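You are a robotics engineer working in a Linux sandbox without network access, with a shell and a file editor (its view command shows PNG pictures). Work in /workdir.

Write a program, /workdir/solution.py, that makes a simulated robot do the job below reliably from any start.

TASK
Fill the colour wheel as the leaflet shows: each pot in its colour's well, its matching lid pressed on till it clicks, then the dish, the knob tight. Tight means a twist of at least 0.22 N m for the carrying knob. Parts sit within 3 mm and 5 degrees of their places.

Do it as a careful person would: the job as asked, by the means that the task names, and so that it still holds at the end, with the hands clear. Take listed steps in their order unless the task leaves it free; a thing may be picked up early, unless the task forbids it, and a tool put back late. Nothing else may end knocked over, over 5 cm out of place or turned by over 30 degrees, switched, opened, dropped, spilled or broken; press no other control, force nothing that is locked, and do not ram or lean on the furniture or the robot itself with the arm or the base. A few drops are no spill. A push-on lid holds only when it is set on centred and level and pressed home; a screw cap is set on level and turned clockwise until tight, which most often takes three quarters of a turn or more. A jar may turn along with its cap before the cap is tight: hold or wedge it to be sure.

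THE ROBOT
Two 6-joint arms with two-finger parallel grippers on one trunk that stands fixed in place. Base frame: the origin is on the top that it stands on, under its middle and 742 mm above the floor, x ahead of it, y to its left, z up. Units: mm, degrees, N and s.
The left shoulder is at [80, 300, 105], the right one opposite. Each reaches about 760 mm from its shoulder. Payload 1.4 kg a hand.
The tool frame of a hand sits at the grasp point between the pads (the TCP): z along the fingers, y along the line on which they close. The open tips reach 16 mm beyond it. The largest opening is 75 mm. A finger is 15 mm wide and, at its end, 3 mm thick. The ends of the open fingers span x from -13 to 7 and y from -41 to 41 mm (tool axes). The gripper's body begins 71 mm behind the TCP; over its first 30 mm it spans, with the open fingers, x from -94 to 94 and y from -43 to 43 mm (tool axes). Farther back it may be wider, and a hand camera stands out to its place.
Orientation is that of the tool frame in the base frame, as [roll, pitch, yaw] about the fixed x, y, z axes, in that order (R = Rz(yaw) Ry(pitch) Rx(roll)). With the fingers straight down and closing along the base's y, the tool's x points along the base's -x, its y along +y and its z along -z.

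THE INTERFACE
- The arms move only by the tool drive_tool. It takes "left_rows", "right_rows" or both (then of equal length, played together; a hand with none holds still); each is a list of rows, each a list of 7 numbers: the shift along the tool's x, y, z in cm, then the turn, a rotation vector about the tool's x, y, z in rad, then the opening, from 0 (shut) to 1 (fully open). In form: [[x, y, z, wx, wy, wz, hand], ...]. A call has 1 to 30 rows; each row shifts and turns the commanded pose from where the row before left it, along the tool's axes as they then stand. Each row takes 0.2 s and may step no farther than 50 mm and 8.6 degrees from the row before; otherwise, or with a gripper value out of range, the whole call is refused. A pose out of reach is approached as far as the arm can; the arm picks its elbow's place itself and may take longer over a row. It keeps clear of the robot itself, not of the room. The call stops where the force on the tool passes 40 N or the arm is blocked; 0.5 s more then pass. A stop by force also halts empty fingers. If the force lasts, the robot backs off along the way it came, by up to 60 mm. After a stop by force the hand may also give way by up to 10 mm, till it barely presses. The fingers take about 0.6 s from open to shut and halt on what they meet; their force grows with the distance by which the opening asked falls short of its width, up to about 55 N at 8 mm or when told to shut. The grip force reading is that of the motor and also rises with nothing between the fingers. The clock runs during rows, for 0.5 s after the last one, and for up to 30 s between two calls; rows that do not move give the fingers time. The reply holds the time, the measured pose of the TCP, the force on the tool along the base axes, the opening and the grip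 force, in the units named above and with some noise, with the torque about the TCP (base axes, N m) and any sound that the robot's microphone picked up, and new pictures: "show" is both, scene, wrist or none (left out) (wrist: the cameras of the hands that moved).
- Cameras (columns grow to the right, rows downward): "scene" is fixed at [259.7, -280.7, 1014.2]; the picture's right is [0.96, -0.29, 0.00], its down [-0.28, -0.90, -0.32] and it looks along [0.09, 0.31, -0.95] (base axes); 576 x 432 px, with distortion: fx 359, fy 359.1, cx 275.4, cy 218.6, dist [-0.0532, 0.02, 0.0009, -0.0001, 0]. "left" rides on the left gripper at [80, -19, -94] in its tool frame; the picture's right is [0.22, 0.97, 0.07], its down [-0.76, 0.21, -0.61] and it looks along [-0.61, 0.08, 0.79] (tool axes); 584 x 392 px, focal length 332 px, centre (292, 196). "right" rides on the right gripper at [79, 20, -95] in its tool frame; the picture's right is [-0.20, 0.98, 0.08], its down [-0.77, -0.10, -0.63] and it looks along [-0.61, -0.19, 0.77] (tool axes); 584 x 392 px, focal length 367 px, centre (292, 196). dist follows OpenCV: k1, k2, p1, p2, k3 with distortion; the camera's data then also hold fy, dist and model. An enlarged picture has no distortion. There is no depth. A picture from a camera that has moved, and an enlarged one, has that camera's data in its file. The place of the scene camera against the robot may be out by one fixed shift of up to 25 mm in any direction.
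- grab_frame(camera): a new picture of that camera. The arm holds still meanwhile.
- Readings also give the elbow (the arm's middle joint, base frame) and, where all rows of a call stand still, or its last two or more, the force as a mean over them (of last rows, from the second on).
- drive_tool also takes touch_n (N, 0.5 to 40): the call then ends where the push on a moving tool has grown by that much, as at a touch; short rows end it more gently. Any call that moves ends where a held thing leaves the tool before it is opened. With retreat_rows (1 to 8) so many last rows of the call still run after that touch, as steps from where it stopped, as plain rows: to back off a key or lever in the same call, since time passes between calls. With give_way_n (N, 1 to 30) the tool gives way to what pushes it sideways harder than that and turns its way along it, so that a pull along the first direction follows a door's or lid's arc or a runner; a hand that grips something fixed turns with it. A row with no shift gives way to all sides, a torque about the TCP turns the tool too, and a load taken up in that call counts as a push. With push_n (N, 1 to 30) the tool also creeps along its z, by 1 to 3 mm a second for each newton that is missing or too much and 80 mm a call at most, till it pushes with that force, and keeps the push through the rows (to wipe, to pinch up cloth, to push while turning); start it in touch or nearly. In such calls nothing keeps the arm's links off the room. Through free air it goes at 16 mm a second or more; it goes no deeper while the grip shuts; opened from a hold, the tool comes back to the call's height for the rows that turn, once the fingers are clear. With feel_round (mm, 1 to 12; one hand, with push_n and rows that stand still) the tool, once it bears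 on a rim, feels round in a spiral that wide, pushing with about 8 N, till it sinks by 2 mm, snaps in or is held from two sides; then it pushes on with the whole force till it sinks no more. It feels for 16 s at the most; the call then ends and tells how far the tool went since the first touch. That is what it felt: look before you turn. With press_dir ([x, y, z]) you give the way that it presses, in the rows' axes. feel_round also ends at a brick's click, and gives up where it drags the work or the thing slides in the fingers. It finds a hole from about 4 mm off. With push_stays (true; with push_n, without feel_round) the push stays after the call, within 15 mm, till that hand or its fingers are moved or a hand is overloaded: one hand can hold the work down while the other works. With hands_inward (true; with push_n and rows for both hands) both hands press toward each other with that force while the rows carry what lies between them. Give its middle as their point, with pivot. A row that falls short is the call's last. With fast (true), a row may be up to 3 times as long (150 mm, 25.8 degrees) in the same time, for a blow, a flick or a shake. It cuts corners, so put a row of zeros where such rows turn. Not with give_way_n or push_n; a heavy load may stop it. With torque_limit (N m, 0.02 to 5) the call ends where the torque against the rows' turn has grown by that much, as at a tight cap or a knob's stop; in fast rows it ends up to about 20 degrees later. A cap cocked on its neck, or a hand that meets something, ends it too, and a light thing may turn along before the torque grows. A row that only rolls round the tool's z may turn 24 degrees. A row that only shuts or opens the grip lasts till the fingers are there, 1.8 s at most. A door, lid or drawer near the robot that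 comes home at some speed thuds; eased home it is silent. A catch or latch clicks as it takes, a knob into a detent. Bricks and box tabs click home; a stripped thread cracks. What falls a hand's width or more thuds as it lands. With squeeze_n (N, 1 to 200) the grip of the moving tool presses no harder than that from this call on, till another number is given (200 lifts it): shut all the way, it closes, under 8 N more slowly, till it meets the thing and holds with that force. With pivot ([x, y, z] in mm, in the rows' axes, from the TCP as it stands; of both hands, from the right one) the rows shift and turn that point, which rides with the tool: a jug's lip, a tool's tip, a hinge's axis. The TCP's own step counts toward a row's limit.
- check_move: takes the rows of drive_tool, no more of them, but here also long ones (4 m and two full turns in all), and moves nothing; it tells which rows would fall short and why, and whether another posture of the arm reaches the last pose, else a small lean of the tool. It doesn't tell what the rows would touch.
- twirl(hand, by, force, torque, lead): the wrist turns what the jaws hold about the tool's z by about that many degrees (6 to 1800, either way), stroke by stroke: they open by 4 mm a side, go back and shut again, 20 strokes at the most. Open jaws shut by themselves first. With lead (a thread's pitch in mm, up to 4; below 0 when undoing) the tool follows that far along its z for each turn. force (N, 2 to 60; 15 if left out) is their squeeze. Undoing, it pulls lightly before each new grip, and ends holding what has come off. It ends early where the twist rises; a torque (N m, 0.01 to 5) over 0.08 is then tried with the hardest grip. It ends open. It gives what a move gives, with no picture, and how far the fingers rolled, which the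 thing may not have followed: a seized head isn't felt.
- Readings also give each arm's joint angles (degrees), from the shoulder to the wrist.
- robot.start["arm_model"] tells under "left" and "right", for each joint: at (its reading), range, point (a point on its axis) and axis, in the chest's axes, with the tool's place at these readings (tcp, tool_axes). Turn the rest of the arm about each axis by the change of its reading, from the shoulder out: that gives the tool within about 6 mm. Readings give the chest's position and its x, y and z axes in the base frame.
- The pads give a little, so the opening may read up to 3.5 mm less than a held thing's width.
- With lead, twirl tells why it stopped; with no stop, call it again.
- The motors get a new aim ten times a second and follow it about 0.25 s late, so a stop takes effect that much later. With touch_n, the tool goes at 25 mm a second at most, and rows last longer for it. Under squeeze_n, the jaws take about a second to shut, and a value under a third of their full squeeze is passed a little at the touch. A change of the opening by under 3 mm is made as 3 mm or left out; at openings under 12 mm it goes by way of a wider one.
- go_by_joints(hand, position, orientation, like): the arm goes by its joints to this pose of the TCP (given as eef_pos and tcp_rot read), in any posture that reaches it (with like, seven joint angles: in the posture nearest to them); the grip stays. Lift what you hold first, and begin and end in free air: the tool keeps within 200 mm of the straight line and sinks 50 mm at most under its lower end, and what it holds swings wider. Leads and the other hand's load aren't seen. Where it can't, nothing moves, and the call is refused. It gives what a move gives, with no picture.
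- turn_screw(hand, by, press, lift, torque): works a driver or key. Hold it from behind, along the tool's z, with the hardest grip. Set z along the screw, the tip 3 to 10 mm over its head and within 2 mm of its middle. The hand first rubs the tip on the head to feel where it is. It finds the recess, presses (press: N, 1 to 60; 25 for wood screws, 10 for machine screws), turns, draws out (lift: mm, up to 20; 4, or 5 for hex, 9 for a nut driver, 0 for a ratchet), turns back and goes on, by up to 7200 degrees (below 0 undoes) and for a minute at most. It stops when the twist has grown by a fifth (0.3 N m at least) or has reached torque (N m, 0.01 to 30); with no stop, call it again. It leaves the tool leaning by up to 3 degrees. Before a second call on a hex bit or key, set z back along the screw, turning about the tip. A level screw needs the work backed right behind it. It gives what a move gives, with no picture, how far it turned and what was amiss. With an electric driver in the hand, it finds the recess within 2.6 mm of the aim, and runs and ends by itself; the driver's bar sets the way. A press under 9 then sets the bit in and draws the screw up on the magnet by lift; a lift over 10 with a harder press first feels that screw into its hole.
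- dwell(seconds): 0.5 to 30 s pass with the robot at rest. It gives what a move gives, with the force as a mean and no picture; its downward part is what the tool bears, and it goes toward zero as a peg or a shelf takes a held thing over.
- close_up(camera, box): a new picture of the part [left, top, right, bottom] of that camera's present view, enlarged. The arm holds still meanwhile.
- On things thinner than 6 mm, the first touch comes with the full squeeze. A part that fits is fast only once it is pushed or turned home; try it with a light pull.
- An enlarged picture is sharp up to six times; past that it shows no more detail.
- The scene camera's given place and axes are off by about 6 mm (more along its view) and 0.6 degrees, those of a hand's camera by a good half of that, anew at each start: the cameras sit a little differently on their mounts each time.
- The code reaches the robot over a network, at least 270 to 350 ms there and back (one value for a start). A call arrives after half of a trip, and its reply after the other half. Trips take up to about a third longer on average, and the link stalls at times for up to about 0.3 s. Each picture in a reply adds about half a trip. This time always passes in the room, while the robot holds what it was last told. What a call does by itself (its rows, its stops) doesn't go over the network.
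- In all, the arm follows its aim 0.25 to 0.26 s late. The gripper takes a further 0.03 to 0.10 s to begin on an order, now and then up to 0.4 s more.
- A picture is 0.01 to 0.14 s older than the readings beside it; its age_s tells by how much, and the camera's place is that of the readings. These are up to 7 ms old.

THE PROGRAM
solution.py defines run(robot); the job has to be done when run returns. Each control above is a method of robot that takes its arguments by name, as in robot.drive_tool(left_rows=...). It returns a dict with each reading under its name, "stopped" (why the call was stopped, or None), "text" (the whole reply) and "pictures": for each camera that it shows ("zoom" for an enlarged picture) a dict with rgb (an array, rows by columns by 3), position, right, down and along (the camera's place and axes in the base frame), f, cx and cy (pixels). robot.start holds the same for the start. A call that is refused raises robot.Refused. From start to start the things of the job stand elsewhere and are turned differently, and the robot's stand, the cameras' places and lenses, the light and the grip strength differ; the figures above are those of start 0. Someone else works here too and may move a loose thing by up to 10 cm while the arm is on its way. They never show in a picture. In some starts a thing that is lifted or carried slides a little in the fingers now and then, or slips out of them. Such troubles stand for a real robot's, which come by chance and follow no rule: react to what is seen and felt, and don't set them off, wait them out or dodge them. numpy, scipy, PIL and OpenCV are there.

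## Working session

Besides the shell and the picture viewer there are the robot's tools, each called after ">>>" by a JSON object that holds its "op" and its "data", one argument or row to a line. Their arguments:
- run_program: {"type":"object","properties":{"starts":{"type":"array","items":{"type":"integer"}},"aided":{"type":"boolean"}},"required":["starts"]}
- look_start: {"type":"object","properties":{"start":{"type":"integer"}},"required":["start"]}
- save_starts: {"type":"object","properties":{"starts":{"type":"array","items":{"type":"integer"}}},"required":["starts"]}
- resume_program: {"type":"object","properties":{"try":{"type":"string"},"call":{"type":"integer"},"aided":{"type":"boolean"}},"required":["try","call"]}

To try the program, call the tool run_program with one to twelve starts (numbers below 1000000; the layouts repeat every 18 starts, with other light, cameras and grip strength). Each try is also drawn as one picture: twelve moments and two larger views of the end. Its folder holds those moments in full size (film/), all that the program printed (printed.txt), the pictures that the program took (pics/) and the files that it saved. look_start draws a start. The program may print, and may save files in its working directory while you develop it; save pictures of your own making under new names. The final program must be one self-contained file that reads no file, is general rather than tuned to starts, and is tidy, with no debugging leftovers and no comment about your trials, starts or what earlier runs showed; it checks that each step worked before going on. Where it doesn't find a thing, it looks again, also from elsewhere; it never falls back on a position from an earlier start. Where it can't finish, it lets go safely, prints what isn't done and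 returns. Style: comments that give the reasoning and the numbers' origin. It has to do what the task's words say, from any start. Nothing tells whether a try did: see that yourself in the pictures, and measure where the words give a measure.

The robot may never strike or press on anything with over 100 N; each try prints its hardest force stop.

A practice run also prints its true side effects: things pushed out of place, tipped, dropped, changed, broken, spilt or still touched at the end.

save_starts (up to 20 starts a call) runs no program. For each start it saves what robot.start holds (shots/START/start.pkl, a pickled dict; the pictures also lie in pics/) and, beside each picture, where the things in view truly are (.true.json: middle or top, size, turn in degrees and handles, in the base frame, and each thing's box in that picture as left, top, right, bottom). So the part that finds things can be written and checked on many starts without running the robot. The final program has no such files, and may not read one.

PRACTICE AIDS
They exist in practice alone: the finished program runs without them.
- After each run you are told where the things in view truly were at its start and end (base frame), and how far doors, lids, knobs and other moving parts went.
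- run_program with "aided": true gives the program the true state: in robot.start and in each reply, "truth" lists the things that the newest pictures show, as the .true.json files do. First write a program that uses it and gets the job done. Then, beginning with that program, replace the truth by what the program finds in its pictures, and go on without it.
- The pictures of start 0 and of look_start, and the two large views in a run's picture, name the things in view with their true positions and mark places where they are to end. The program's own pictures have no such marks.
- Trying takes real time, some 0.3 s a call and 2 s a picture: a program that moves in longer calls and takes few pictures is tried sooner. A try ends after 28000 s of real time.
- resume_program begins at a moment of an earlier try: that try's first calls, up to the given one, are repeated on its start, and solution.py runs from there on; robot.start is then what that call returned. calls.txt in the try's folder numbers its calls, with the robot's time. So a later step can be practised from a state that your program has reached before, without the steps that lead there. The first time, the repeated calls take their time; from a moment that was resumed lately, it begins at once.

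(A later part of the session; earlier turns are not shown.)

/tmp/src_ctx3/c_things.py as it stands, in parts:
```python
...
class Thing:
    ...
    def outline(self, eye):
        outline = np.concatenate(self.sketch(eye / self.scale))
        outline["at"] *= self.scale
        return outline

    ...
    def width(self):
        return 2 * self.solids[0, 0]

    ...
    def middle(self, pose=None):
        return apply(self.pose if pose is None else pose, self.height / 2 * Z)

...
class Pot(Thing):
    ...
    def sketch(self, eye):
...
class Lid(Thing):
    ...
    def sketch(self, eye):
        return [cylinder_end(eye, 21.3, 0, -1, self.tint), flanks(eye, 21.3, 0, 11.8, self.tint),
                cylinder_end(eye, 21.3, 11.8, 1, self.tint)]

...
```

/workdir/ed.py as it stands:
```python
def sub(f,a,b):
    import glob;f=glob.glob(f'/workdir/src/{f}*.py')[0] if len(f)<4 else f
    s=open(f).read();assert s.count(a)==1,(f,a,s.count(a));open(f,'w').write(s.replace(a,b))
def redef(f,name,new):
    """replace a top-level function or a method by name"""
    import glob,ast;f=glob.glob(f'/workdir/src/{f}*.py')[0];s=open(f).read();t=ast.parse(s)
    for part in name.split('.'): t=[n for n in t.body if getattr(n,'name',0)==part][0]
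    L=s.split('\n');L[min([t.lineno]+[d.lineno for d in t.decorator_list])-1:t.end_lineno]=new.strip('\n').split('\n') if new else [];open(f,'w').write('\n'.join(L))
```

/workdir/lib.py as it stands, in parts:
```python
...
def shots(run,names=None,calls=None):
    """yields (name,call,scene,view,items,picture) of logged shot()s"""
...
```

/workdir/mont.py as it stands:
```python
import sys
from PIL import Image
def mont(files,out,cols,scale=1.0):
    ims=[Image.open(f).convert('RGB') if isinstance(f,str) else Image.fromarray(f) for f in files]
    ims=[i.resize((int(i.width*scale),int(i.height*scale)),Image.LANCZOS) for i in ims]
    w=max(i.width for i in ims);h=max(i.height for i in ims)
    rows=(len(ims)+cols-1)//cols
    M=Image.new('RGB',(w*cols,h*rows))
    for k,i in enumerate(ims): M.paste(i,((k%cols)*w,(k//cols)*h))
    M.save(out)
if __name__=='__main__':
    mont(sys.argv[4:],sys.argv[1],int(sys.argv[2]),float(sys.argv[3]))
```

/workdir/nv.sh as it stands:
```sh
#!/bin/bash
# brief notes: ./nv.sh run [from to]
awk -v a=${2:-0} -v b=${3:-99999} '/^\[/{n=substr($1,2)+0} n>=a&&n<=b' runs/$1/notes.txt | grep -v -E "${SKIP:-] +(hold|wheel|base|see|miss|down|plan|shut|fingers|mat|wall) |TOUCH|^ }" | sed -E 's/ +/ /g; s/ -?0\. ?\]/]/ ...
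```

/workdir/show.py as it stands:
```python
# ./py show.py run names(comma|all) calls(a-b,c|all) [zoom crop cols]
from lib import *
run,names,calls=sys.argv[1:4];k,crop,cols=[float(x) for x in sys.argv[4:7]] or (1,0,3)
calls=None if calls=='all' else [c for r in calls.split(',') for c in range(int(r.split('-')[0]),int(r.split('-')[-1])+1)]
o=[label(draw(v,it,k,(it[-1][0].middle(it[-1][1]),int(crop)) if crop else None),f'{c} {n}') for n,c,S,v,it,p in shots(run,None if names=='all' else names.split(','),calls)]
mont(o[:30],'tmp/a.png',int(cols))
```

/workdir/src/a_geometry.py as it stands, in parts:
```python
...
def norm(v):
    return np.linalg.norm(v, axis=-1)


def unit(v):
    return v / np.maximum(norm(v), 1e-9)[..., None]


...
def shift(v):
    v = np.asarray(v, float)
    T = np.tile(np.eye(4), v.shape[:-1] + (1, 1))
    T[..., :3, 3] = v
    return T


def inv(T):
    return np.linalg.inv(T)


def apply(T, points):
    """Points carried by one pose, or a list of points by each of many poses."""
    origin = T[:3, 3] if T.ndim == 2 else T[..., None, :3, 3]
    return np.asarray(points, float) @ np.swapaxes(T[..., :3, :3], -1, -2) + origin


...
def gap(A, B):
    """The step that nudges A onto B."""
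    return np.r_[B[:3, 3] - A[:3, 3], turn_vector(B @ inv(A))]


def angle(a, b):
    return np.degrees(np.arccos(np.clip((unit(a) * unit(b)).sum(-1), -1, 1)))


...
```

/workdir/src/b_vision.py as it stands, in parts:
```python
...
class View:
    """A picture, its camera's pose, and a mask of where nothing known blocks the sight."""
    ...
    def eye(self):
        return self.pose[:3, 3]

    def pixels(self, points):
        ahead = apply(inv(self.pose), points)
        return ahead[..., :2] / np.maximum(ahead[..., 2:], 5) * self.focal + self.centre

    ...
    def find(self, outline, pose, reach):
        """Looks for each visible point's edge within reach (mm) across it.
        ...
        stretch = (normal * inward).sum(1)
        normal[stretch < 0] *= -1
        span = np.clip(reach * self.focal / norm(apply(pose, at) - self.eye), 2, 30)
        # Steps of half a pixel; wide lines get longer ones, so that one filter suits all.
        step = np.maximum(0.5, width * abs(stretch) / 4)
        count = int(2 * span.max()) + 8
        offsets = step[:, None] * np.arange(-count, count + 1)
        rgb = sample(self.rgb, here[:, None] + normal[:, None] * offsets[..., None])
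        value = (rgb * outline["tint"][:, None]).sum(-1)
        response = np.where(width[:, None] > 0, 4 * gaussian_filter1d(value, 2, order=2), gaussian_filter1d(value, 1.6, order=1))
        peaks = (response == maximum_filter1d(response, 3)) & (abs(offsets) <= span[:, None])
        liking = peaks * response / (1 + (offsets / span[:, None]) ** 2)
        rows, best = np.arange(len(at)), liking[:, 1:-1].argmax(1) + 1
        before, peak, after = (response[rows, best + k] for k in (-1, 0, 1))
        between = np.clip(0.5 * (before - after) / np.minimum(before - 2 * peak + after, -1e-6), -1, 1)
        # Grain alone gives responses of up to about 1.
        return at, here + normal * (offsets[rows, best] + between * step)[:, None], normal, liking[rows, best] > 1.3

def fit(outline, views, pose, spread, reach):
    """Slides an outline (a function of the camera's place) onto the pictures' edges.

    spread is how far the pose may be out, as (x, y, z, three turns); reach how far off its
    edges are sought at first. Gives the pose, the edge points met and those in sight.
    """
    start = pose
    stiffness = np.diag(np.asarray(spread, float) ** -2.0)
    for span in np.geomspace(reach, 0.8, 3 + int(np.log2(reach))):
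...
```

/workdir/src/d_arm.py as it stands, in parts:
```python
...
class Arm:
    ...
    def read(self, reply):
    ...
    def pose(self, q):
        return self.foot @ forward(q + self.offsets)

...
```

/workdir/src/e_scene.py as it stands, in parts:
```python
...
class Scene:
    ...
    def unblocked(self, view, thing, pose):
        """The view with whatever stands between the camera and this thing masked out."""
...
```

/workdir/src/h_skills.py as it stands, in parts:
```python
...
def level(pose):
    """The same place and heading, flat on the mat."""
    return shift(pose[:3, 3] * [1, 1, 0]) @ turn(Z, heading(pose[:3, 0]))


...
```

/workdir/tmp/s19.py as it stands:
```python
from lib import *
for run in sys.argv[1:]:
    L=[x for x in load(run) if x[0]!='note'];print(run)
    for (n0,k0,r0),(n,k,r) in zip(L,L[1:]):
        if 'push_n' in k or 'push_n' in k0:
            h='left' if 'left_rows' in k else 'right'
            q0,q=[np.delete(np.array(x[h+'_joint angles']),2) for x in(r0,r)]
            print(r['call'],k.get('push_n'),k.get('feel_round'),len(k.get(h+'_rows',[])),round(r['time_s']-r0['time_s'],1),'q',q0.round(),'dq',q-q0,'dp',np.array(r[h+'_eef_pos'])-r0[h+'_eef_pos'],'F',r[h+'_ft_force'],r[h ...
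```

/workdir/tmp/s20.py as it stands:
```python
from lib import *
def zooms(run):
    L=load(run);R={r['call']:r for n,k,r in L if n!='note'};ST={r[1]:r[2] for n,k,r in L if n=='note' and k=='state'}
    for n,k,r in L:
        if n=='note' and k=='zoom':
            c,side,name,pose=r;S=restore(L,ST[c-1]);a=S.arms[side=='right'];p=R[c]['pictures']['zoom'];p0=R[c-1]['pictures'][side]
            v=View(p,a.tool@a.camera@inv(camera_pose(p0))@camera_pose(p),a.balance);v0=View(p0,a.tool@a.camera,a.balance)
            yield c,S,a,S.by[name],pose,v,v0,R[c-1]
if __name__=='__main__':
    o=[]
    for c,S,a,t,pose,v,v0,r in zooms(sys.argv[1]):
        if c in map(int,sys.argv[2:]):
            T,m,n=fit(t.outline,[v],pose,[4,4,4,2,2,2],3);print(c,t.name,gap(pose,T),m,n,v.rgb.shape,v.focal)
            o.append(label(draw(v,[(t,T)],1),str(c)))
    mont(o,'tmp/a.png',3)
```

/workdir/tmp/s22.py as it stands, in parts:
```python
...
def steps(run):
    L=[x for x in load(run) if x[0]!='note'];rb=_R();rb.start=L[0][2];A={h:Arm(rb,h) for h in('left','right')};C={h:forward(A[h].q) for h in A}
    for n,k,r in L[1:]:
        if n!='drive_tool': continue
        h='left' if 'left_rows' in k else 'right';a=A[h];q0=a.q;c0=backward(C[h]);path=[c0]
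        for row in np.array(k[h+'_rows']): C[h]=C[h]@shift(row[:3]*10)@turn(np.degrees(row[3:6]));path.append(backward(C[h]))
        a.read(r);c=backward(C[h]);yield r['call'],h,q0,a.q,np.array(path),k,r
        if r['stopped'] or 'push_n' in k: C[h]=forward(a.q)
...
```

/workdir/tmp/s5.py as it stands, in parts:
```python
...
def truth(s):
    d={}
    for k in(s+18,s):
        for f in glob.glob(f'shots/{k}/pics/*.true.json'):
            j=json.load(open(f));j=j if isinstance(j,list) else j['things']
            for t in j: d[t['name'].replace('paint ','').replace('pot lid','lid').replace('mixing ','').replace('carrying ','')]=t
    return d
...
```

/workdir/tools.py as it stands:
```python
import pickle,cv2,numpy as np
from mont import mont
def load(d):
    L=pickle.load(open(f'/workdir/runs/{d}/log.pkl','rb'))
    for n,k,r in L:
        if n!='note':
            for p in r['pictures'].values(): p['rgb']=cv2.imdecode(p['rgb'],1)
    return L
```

```bash
cd /workdir && cat > tmp/s23.py <<'E'
from lib import *
sys.path.append('tmp');from s22 import steps
for run in sys.argv[1:]:
  D=list(steps(run))
  for side in('left','right'):
    segs=[[]]
    for call,h,q0,q,P,k,r in D:
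        if h!=side: continue
        if r['stopped'] or 'push_n' in k or abs(np.array(r[h+'_ft_force'])).max()>7 or 'short by' in r['text']: segs.append([]);continue
        segs[-1].append((q0,q,P))
    segs=[s for s in segs if len(s)>5];best=[]
    B=np.arange(0,1.2,.02)[:,None];res=[];small=[]
    for s in segs:
        m=s[0][2][0]+0*B;e=[]
        for q0,q,P in s:
            for c in P: m=np.clip(m,c-B,c+B)
            e.append(q-m);small.append(.2<abs(P[-1]-P[0]).max()<8)
        res+=list(np.diff(e,axis=0)[1:]);del small[-len(s):-len(s)+2]
    res=np.array(res)[np.array(small)];c=abs(res).mean(0)
    print(run,side,len(res),'band',B[c.argmin(0),0],'err',c.min(0),'nomodel',c[0])
E
./py tmp/s23.py 021_start24 021_start10 018_start2 016_start0 016_start16; cat exp/e7.py | head -30; head -50 runs/017_start0/notes.txt | cut -c1-200
```

```text
021_start24 left 33 band [0.02 0.3  0.2  0.44 0.38 0.44] err [0.09 0.16 0.28 0.27 0.08 0.08] nomodel [0.09 0.33 0.31 0.41 0.14 0.16]
021_start24 right 29 band [0.06 0.3  0.12 0.4  0.2  0.38] err [0.09 0.13 0.19 0.24 0.13 0.13] nomodel [0.1  0.26 0.23 0.34 0.17 0.22]
021_start10 left 40 band [0.02 0.3  0.06 0.62 1.18 0.38] err [0.08 0.21 0.42 0.41 0.09 0.09] nomodel [0.08 0.3  0.43 0.65 0.2  0.14]
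021_start10 right 14 band [0.   0.3  0.24 0.68 0.24 0.46] err [0.06 0.16 0.21 0.23 0.09 0.1 ] nomodel [0.06 0.25 0.24 0.33 0.15 0.16]
018_start2 left 7 band [0.06 1.04 0.02 0.02 0.46 0.24] err [0.02 0.16 0.31 0.24 0.1  0.22] nomodel [0.03 0.2  0.32 0.25 0.18 0.28]
018_start2 right 25 band [0.16 0.2  0.24 0.58 0.26 0.16] err [0.1  0.21 0.28 0.36 0.08 0.14] nomodel [0.13 0.29 0.31 0.5  0.14 0.18]
016_start0 left 43 band [0.   0.26 0.08 0.44 0.22 0.58] err [0.09 0.28 0.53 0.4  0.1  0.08] nomodel [0.09 0.38 0.54 0.48 0.14 0.15]
016_start0 right 14 band [0.   0.58 0.16 0.74 0.44 1.14] err [0.09 0.27 0.4  0.37 0.13 0.12] nomodel [0.09 0.37 0.42 0.58 0.25 0.17]
016_start16 left 1 band [1.08 0.   0.   0.   0.   0.  ] err [0.05 0.02 0.38 0.61 0.05 0.41] nomodel [0.05 0.02 0.38 0.61 0.05 0.41]
016_start16 right 11 band [0.02 0.3  0.   0.62 0.24 0.22] err [0.07 0.18 0.4  0.2  0.08 0.05] nomodel [0.07 0.25 0.4  0.31 0.13 0.1 ]
class A:
    def __init__(s,robot,h): s.r=robot;s.h=h;s.a=Arm(robot,h);s.aim=s.a.q.copy()
    def play(s,Q,**kw):
        T=forward(np.r_[[s.aim],Q]);D=inv(T[:-1])@T[1:];s.aim=np.array(Q[-1])
        rows=[[*map(float,d[:3,3]/10),*map(float,np.radians(turn_vector(d))),1] for d in D]
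        for i in range(0,len(rows),30): r=s.a.read(s.r.drive_tool(**{s.h+'_rows':rows[i:i+30]},**kw))
        return np.r_[gap(forward(s.aim),forward(s.a.q))[:3],s.aim-s.a.q]
    def line(s,v,n,rest=1,**kw):
        T=forward(s.aim);return s.play(backward(shift(np.minimum(np.arange(1,n+1+rest)/n,1)[:,None]*np.array(v))@T),**kw)
def run(robot):
    Scene([Arm(robot,h) for h in('left','right')]);np.set_printoptions(precision=2)
    a=A(robot,'left');rng=np.random.default_rng(0)
    T=turn(Z,-12)@shift([480,0,150])@turn(Y,-30)@DOWN;a.play(paced(np.linspace(a.aim,backward(T))))
    def rep(tag,f,n=7):
        E=np.array([f() for i in range(n)]);note(tag,'mean',E.mean(0),'std',E.std(0));note('   x',E[:,0],'z',E[:,2],'elb',E[:,5])
    def cyc(h,n,**kw): a.line([0,0,h],2);return a.line([0,0,-h],n,**kw)
    rep('fast',lambda:cyc(10,2));rep('slow',lambda:cyc(10,10));rep('veryslow',lambda:cyc(10,28))
    def wig(amp,n,per):
        k=np.arange(1,n+1);return a.play(a.aim+(amp*(1-k/n)*np.cos(2*np.pi*k/per))[:,None]*np.array([.5,-.8,1,-1,1,1]))
    rep('wig',lambda:wig(1.2,16,4));rep('wigfast',lambda:wig(1.2,12,2))
    rep('roll',lambda:a.play([a.aim+np.eye(6)[5]*d for d in(1,2,1,0)]))
    rep('swing',lambda:a.play([a.aim+np.eye(6)[0]*d for d in(.2,.4,.2,0)]))
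    rep('still',lambda:a.play([a.aim]*4))
    a.line([0,0,20],3);a.line([0,0,-10],5);rep('steps',lambda:a.line([0,0,-2],2),12)
[15 24s] fast mean [-2.13 -0.6 -2.03 -0.04 -0.13 -0.05 -0.47 0.37 -0.41] std [0.52 0.43 1.38 0.04 0.17 0.46 0.29 0.02 0.04]
[15 24s]    x [-2.21 -2.01 -1.51 -1.51 -2.91 -2.81 -1.91] z [-3.3 -1.5 -1.6 -2.6 -2.7 -3.4 0.9] elb [-0.41 -0.03 0.44 0.18 -0.51 -0.68 0.64]
[29 56s] slow mean [-1.33 -1.05 -3.24 -0. -0.27 -0.14 -0.2 0.36 -0.38] std [0.47 0.4 1.34 0.06 0.12 0.37 0.33 0.06 0.03]
[29 56s]    x [-2.31 -1.61 -1.31 -0.91 -0.81 -1.11 -1.21] z [-2.6 -1.7 -2.8 -2.8 -3.1 -3.4 -6.3] elb [-0.17 -0.07 0.2 0.11 0.02 -0.1 -1. ]
[43 114s] veryslow mean [-2.81 -0.77 -5.13 0.03 0.22 -1.31 0.47 0.26 -0.43] std [1.37 0.62 0.49 0.05 0.39 0.58 0.19 0.01 0.02]
[43 114s]    x [-1.41 -1.11 -1.61 -2.91 -3.71 -3.91 -5.01] z [-5.5 -5.3 -5. -4.7 -5.6 -4.2 -5.6] elb [-0.61 -0.73 -0.78 -1.33 -1.7 -1.76 -2.27]
[50 142s] wig mean [-2.73 0.47 -3.3 0.01 0.98 -2.26 1.34 -0.01 -0.07] std [0.92 0.29 0.62 0.05 0.16 0.26 0.13 0.05 0.07]
[50 142s]    x [-3.41 -1.21 -2.61 -4.01 -2.21 -3.61 -2.01] z [-3.4 -2.5 -4.6 -3.5 -3.2 -3.1 -2.8] elb [-2.26 -1.71 -2.28 -2.49 -2.34 -2.59 -2.15]
[57 165s] wigfast mean [-3.95 0.07 -5.19 0.14 1.03 -2.68 1.42 -0.17 -0.04] std [0.86 0.59 1.53 0.08 0.09 0.24 0.1 0.1 0.04]
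[57 165s]    x [-3.11 -4.71 -4.61 -3.21 -4.71 -4.71 -2.61] z [-4.2 -6.9 -6.2 -3.8 -7. -5.5 -2.7] elb [-2.32 -2.91 -2.96 -2.41 -2.81 -2.84 -2.5 ]
[64 178s] roll mean [-4. -1.17 -4.24 0.25 1.23 -2.84 1.64 -0.31 -1.03] std [0.66 0.27 0.84 0.03 0.04 0.19 0.06 0.03 0.06]
[64 178s]    x [-4.61 -3.61 -4.01 -3.51 -5.01 -2.91 -4.31] z [-5.1 -3.8 -4.2 -3.3 -5.5 -3.1 -4.7] elb [-3.09 -2.72 -2.74 -2.71 -3.15 -2.63 -2.88]
[71 190s] swing mean [-4.55 -0.82 -5.07 0.28 1.23 -2.98 1.61 -0.39 -0.72] std [0.97 0.28 1.36 0.02 0.07 0.32 0.06 0.04 0.03]
[71 190s]    x [-4.11 -4.21 -4.11 -3.41 -4.21 -5.21 -6.61] z [-4.4 -4.3 -4.2 -3.8 -4.6 -6.4 -7.8] elb [-2.89 -2.91 -2.83 -2.62 -2.79 -3.15 -3.68]
[78 202s] still mean [-6.41 -0.6 -7.8 0.31 1.32 -3.59 1.67 -0.4 -0.7 ] std [0. 0. 0. 0. 0. 0. 0. 0. 0.]
[78 202s]    x [-6.41 -6.41 -6.41 -6.41 -6.41 -6.41 -6.41] z [-7.8 -7.8 -7.8 -7.8 -7.8 -7.8 -7.8] elb [-3.59 -3.59 -3.59 -3.59 -3.59 -3.59 -3.59]
[92 224s] steps mean [-5.41 -0.85 -6.6 0.33 1.05 -2.93 1.36 -0.46 -0.67] std [0.46 0.53 0.62 0.08 0.14 0.28 0.14 0.06 0.04]
[92 224s]    x [-5.81 -5.81 -5.31 -5.51 -5.41 -5.01 -4.11 -5.21 -5.81 -5.61 -5.71 -5.61] z [-7.6 -5.9 -6.1 -6.7 -7.6 -5.9 -5.8 -6.8 -6.9 -6.8 -7.1 -6. ] elb [-3.55 -3.12 -2.97 -3.06 -3.1 -2.63 -2.43 -
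[92 224s] cpu 0.93
```

```bash
cd /workdir && SKIP='] +(wheel|plan|base)|TOUCH|^ ' ./nv.sh 021_start24 289 306 | grep hold; ./py tmp/s19.py 021_start24 | tail -6;  ./py show.py 021_start24 hold 296,300,302 3 260 3; cp tmp/a.png tmp/c.png;  ./py tmp/s20.py 021_start24 292 297; python3 mont.py tmp/a.png 1 1 tmp/c.png tmp/a.png
```

```text
[291 738s] hold [ 0.1 0.1 -1.2 0.8 -1.9 -0.2] 49 83
[294 744s] hold [-0.1 -0.1 0.2 0.2 0.1] 51 83
[295 746s] hold [-0.1 0. 0.1 -0. -0.3] 51 83
[296 747s] hold [-0. 0. -0. 0. -0.] 49 82
[300 769s] hold [ 0.6 -0. -0.3 0. 1.8] 50 83
[302 775s] hold [ 2.3 0.6 -4.6 -1.1 2.5 0.4] 30 82
299 8 6 5 17.4 q [48. 20. 78. 62. 91. -2.] dq [ 0.4 -5.8  8.8 -8.   0.8  0.4] dp [-3.   2.3 -0.8] F [3.4, -4.1, 8.4] 35.6 25.7 False
300 None None 1 1.0 q [48. 14. 86. 54. 92. -2.] dq [0.  0.  0.1 0.  0.  0. ] dp [0.  0.1 0. ] F [2.1, -3.4, 8.4] 35.6 25.2 False
301 5 None 22 5.6 q [48. 14. 87. 54. 92. -2.] dq [ -4.7  12.  -16.9  26.9 -23.3 -90.1] dp [ 6.4  2.  -5.9] F [2.8, -2.6, 6.3] 35.3 30.1 False
302 None None 1 1.0 q [ 44.  26.  70.  81.  68. -92.] dq [ 0.   0.  -0.1  0.1  0.  -0.5] dp [-0.1  0.1  0. ] F [3.4, -3.5, 6.7] 35.3 29.9 False
303 1 None 4 2.0 q [ 44.  26.  70.  81.  68. -93.] dq [ 0.   0.2 -0.4  0.6  0.  -0.9] dp [-0.1 -0.2  0.4] F [3.0, -2.1, 2.5] 35.3 30.5 False
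304 None None 2 1.4 q [ 44.  27.  69.  81.  68. -94.] dq [0.2 0.  0.4 1.3 0.  0. ] dp [-6.   4.3 -1.6] F [4.3, -2.2, 1.9] 50.5 1.8 False
292 knob [-1.    0.14  0.61 -0.1   0.61 -0.01] 50 82 (392, 584, 3) 685.3
297 knob [-0.69  0.17  0.74  0.04  0.27 -0.02] 54 83 (392, 584, 3) 685.3
```

View /workdir/tmp/a.png

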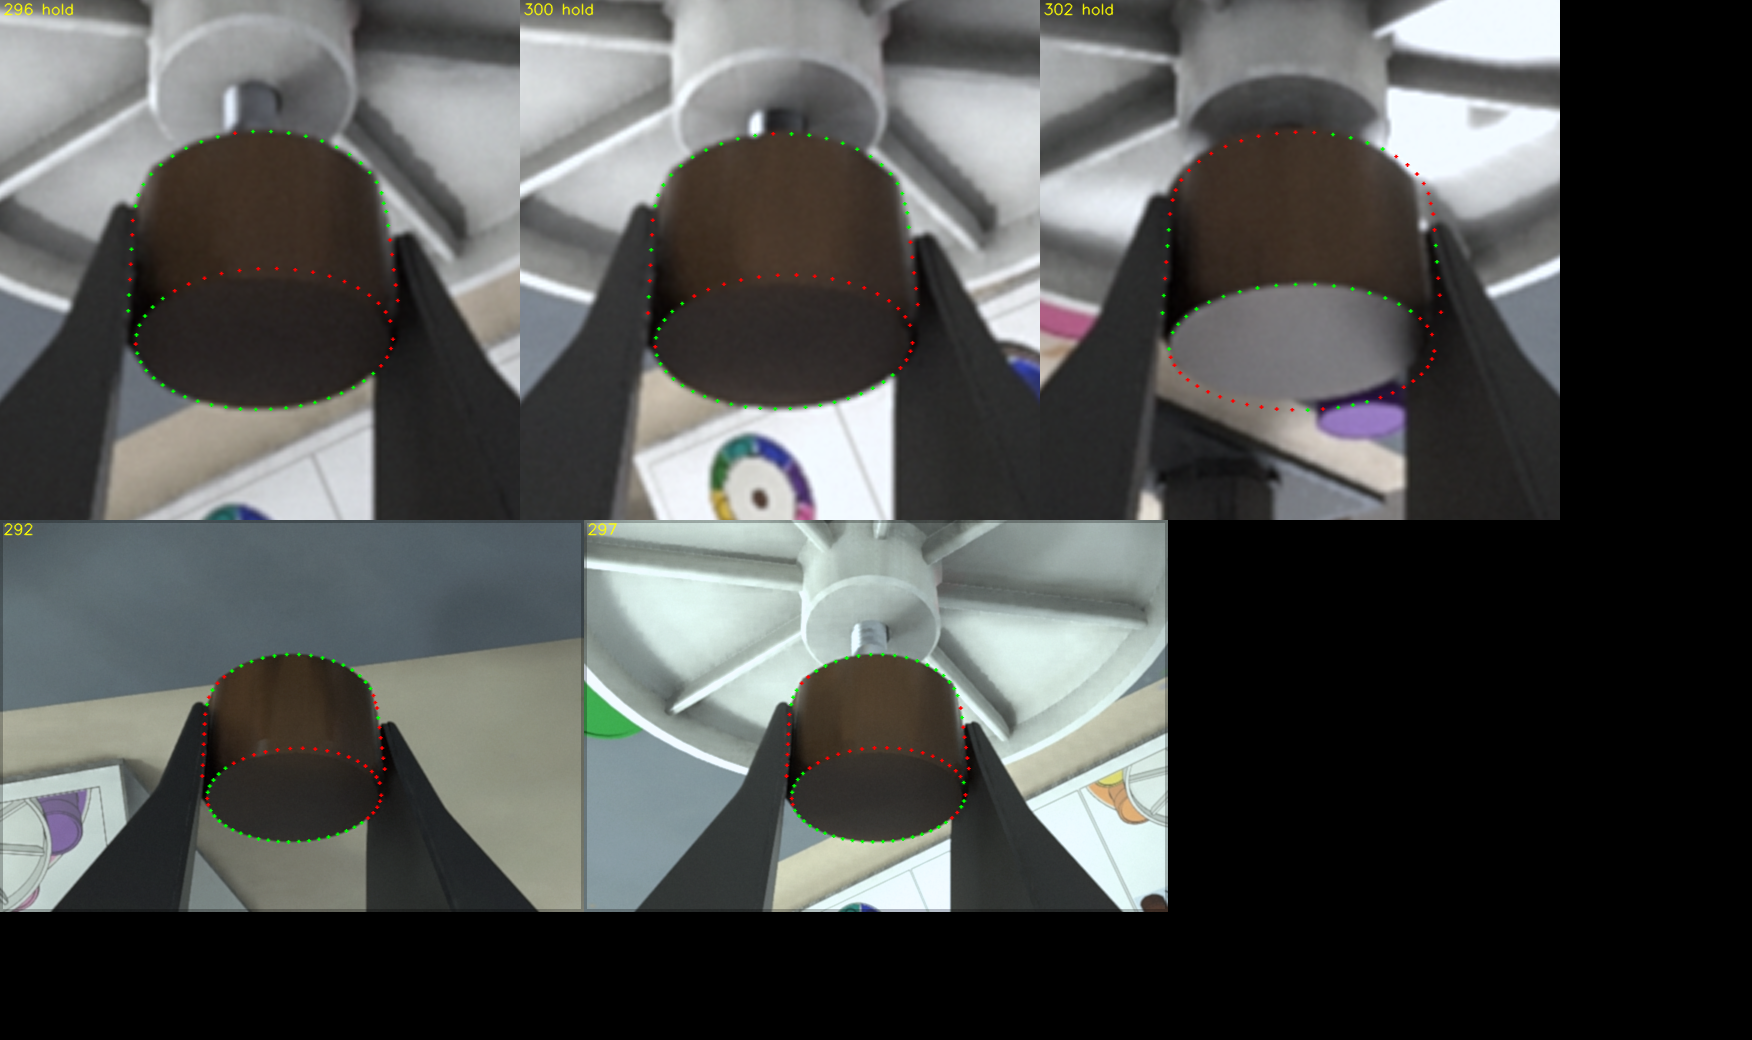

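```bash
cd /workdir
cat > tmp/s24.py <<'E'
from lib import *
sys.path.append('tmp');from s20 import zooms
a=cv2.imread('runs/020_start2/pics/243_zoom.png')[70:350,220:500,::-1]
b=[v.rgb for c,S,A,t,pose,v,v0,r in zooms('021_start24') if c==292][0][110:340,180:410]
g=lambda x:cv2.resize((255*np.clip(x/130.,0,1)**.7).astype('u1'),(760,760),interpolation=cv2.INTER_CUBIC)
mont([g(a),g(b)],'tmp/a.png',2)
from s5 import truth
T=[truth(s) for s in range(18)]
import json
for n in('red pot','blue pot','red lid','blue lid','knob','wheel base'):
    x=np.array([np.array(t[n]['size'])*150/t['dish']['size'][0] for t in T if n in t and 'dish' in t]);print(n,x.mean(0),x.std(0),len(x))
print([(s,T[s]['dish']['size'][0]) for s in(0,2,6,10,16)])
E
./py tmp/s24.py
```

```text
red pot [39.88 39.88 37.03] [0.33 0.33 0.32] 18
blue pot [39.89 39.89 37.04] [0.34 0.34 0.32] 17
red lid [42.41 42.41 12.62] [0.28 0.28 0.29] 18
blue lid [42.42 42.42 12.59] [0.28 0.28 0.28] 17
knob [35.91 35.91 27.52] [0.24 0.24 0.26] 3
wheel base [222.14 222.14 100.33] [0.51 0.51 0.27] 3
[(0, 151.0), (2, 145.0), (6, 152.0), (10, 147.0), (16, 149.0)]
```

View /workdir/tmp/a.png

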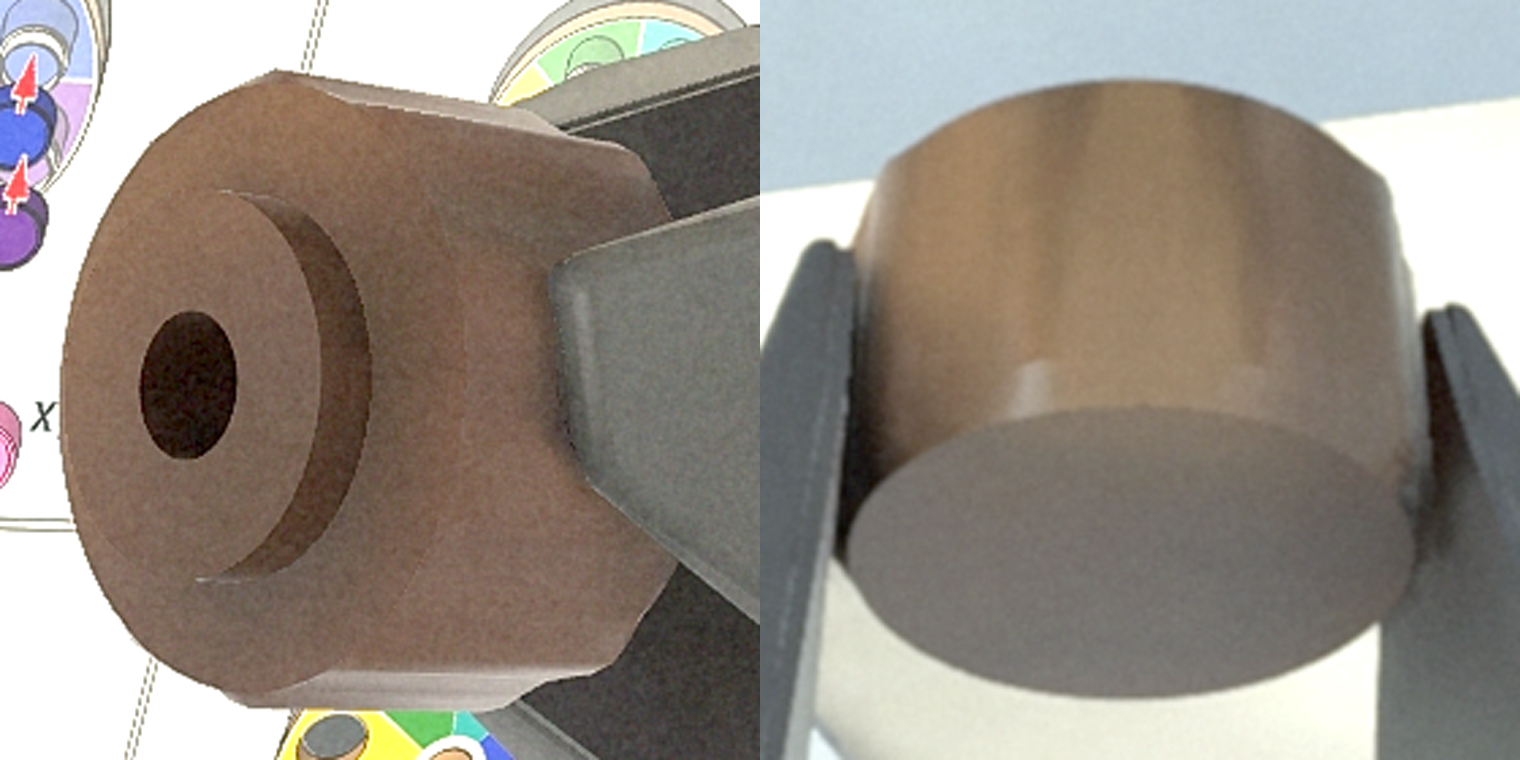

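```bash
cd /workdir && cat > tmp/s25.py <<'E'
from lib import *
sys.path.append('tmp');from s20 import zooms
from lib import _R
SC={'0':151,'2':145,'6':152,'10':147,'16':149}
def rows(t,v,T,filt=None):
    e=apply(inv(T),v.eye);J=[];M=[];G=[]
    for g,o in enumerate(t.sketch(e/t.scale)):
        o=o.copy();o['at']*=t.scale
        if filt is not None and len(o): o=o[filt(o)]
        if not len(o): continue
        at,px,n,ok=v.find(o,T,1.0);at,px,n=at[ok],px[ok],n[ok]
        if not len(at): continue
        P=apply(T,at);now=v.pixels(P);d=lambda D:((v.pixels(P+.01*D)-now)*n).sum(1)*100
        j=np.zeros((len(at),6+16))
        for i in range(3): j[:,i]=d(np.eye(3)[i]);j[:,3+i]=d(np.radians(np.cross(np.eye(3)[i],P-T[:3,3])))
        j[:,6+2*g]=d(unit(at*[1,1,0])@T[:3,:3].T);j[:,7+2*g]=d(T[:3,2]);J.append(j);M.append(((px-now)*n).sum(1));G+=[g]*len(at)
    return (np.concatenate(J),np.concatenate(M),G) if J else None
D={}
for run in sys.argv[1:]:
    for name,c,S,v,it,p in shots(run,['hold','check','base','hover']):
        for t,T in it:
            if isinstance(t,(Wheel,Dish)) or norm(T[:3,3]-v.eye)>220: continue
            if name=='hold': r=rows(t,v,T);sp=[5,1,5,1.5,2,1]
            elif name=='hover':
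                if angle(T[:3,2],Z)>3 or abs(T[2,3])>4: continue
                r=rows(t,S.unblocked(v,t,T),T);sp=[15,15,2,.7,.7,1]
            else: r=rows(t,v,T,(lambda o:o['at'][:,2]>11) if isinstance(t,Pot) else None);sp=[.8,.8,.3,.3,.3,1]
            if r is None or len(r[1])<30: continue
            pr=np.zeros(6) if name=='hold' else gap(T,level(T)) if name=='hover' else gap(T,S.wheel.pose@shift((t.seat+(t.base.seat if t.base is not S.wheel else 0))*t.scale));pr[5]=0
            D.setdefault(type(t).__name__,[]).append((*r,np.array(sp),pr,name))
for k,d in D.items():
    th=np.zeros(16);xs=[np.zeros(6) for _ in d]
    for it in range(12):
        A=np.eye(16)/.3**2;b=np.zeros(16);keepx=[]
        for (J,M,G,sp,pr,name),x in zip(d,xs):
            r=M-J@np.r_[x,th];w=(.3 if name=='hold' else 1)/(1+(r/.7)**2);H=J.T*w@J;g=J.T@(w*M);H[:6,:6]+=np.diag(sp**-2.);g[:6]+=pr/sp**2
            Hi=inv(H[:6,:6]);A+=H[6:,6:]-H[6:,:6]@Hi@H[:6,6:];b+=g[6:]-H[6:,:6]@Hi@g[:6];keepx.append((Hi,H,g))
        th=np.linalg.solve(A,b);xs=[Hi@(g[:6]-H[:6,6:]@th) for Hi,H,g in keepx]
    print(k,{n:sum(x[5]==n for x in d) for n in('hold','hover','check','base')},np.bincount(np.concatenate([x[2] for x in d])));print(th.reshape(-1,2)[:7].T,'sd',np.sqrt(np.diag(inv(A))).reshape(-1,2)[:7].T,sep='\n')
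E
./py tmp/s25.py 021_start24 021_start10 018_start2 018_start10 016_start0 020_start2 2>&1 | tail -30
```

```text
Pot {'hold': 86, 'hover': 17, 'check': 9, 'base': 9} [1768 1507 2070 1749  921 2127]
[[ 0.03  0.04  0.07  0.15 -0.02 -0.09  0.  ]
 [-0.28 -0.   -0.13  0.04 -0.05 -0.11  0.  ]]
sd
[[0.05 0.03 0.04 0.04 0.07 0.04 0.3 ]
 [0.13 0.3  0.11 0.1  0.11 0.1  0.3 ]]
Lid {'hold': 56, 'hover': 19, 'check': 6, 'base': 0} [1591  570 1971]
[[ 0.   -0.09 -0.28  0.    0.    0.    0.  ]
 [-0.07  0.    0.34  0.    0.    0.    0.  ]]
sd
[[0.06 0.05 0.06 0.3  0.3  0.3  0.3 ]
 [0.16 0.3  0.15 0.3  0.3  0.3  0.3 ]]
Knob {'hold': 44, 'hover': 3, 'check': 0, 'base': 0} [946 234 884 394]
[[-0.17 -0.07  0.13 -0.22  0.    0.    0.  ]
 [-0.24 -0.    0.08  0.23  0.    0.    0.  ]]
sd
[[0.09 0.09 0.11 0.1  0.3  0.3  0.3 ]
 [0.2  0.3  0.19 0.2  0.3  0.3  0.3 ]]
```

```bash
cd /workdir && cat > tmp/s26.py <<'E'
from lib import *
import lib,inspect
sys.path.append('tmp');from s20 import zooms
src=open('src/b_vision.py').read()
Zs=[(run,*z) for run in('021_start24','021_start10') for z in zooms(run)]
res={}
for G in(1,1.6,2.2):
    ns=dict(lib.__dict__);exec(src.replace('        value = (rgb *',f'        top = rgb.max((1,2),keepdims=True)+1;rgb=top*(rgb/top)**{G}\n        value = (rgb *'),ns);View.find=ns['View'].find
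    for run,c,S,a,t,pose,v,v0,r in Zs:
        if a.load is None: continue
        v,v0=[S.unblocked(x,t,pose) for x in(v,v0)]
        F=[fit(t.outline,[x],pose,[6,6,6,1,1,1],2) for x in(v0,v)];ray=unit(t.middle(pose)-v.eye)
        res.setdefault((t.name.split()[-1],run[4:],a.side),{}).setdefault(G,[]).append([(t.middle(F[0][0])-t.middle(F[1][0]))@ray,(t.middle(F[1][0])-t.middle(pose))@ray,F[0][1]/(F[0][2]+1)])
for k in sorted(res): print(k,len(res[k][1]),*[f'{np.mean(x,0)}+-{np.std(x,0)[0]:.1f}' for x in res[k].values()])
E
./py tmp/s26.py
```

```text
('knob', 'start24', 'left') 2 [ 0.87 -1.    0.58]+-0.0 [ 0.44 -1.15  0.6 ]+-0.0 [ 0.19 -1.39  0.6 ]+-0.1
('lid', 'start10', 'left') 2 [ 1.08 -1.03  0.87]+-0.1 [-0.02 -1.48  0.85]+-0.1 [-0.41 -1.84  0.85]+-0.1
('lid', 'start10', 'right') 3 [ 0.18 -0.19  0.89]+-0.2 [ 0.5  -1.03  0.87]+-0.6 [ 0.47 -0.9   0.84]+-0.7
('lid', 'start24', 'left') 2 [ 0.84 -0.82  0.84]+-0.0 [ 0.11 -1.11  0.8 ]+-0.1 [-0.38 -1.32  0.75]+-0.2
('lid', 'start24', 'right') 4 [ 0.63 -0.59  0.79]+-0.3 [ 0.14 -1.16  0.73]+-0.3 [ 0.21 -1.65  0.71]+-0.2
('pot', 'start10', 'left') 7 [-0.76  0.47  0.59]+-0.4 [-0.82  0.5   0.59]+-0.5 [-0.92  0.44  0.56]+-0.6
('pot', 'start24', 'left') 7 [-0.47  0.48  0.63]+-0.4 [-0.28  0.63  0.66]+-0.2 [-0.21  0.74  0.63]+-0.2
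('pot', 'start24', 'right') 2 [ 0.18 -0.18  0.85]+-0.4 [ 0.11 -0.25  0.82]+-0.2 [ 0.02 -0.23  0.76]+-0.1
```

```bash
cd /workdir && cat > tmp/ed3.py <<'E'
from ed import *
s=open('src/b_vision.py').read();a=s.index('        value = (rgb *');b=s.index('def fit(')
open('src/b_vision.py','w').write(s[:a]+'''        # Edges are picked by how they look, then placed by the light itself (the picture's gamma undone),
        # since blur shifts their look toward the dark side.
        values = (np.array([rgb, rgb**2.2]) * outline["tint"][:, None]).sum(-1)
        look, light = np.where(width[:, None] > 0, 4 * gaussian_filter1d(values, 2, order=2), gaussian_filter1d(values, 1.6, order=1))
        peaks = (look == maximum_filter1d(look, 3)) & (abs(offsets) <= span[:, None])
        liking = peaks * look / (1 + (offsets / span[:, None]) ** 2)
        rows, best = np.arange(len(at)), liking[:, 4:-4].argmax(1) + 4
        best += np.argmax([light[rows, best + k] for k in range(-2, 3)], 0) - 2
        before, peak, after = (light[rows, best + k] for k in (-1, 0, 1))
        between = np.clip(0.5 * (before - after) / np.minimum(before - 2 * peak + after, -1e-6), -1, 1)
        # Grain alone gives responses of up to about 1.
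        return at, here + normal * (offsets[rows, best] + between * step)[:, None], normal, liking.max(1) > 1.3


'''+s[b:])
E
./py tmp/ed3.py; ./py tmp/s25.py 021_start24 021_start10 018_start2 018_start10 016_start0 020_start2 2>&1 | grep -v -A2 '^sd' | grep -A2 -E '^[A-Z]'
```

```text
Pot {'hold': 86, 'hover': 17, 'check': 9, 'base': 9} [1768 1507 2070 1749  921 2127]
[[ 0.14  0.12 -0.2   0.09  0.42  0.08  0.  ]
 [-0.15 -0.    0.06  0.05 -0.27 -0.14  0.  ]]
--
Lid {'hold': 56, 'hover': 19, 'check': 6, 'base': 0} [1591  570 1971]
[[ 0.18  0.04 -0.52  0.    0.    0.    0.  ]
 [-0.11  0.    0.52  0.    0.    0.    0.  ]]
--
Knob {'hold': 44, 'hover': 3, 'check': 0, 'base': 0} [946 234 884 394]
[[-0.05  0.01  0.2  -0.31  0.    0.    0.  ]
 [-0.33 -0.    0.17  0.25  0.    0.    0.  ]]
```

```bash
cd /workdir && cat build.sh && wc -l src/*.py
```

```text
#!/bin/bash
cd /workdir; cat src/[a-z]_*.py src/dev.py > solution.py; python3 -m py_compile solution.py
  140 src/a_geometry.py
  174 src/b_vision.py
  176 src/c_things.py
  231 src/d_arm.py
   51 src/dev.py
  287 src/e_scene.py
  168 src/f_plan.py
  101 src/g_survey.py
  263 src/h_skills.py
   33 src/i_job.py
   84 src/kin0.py
 1708 total
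```

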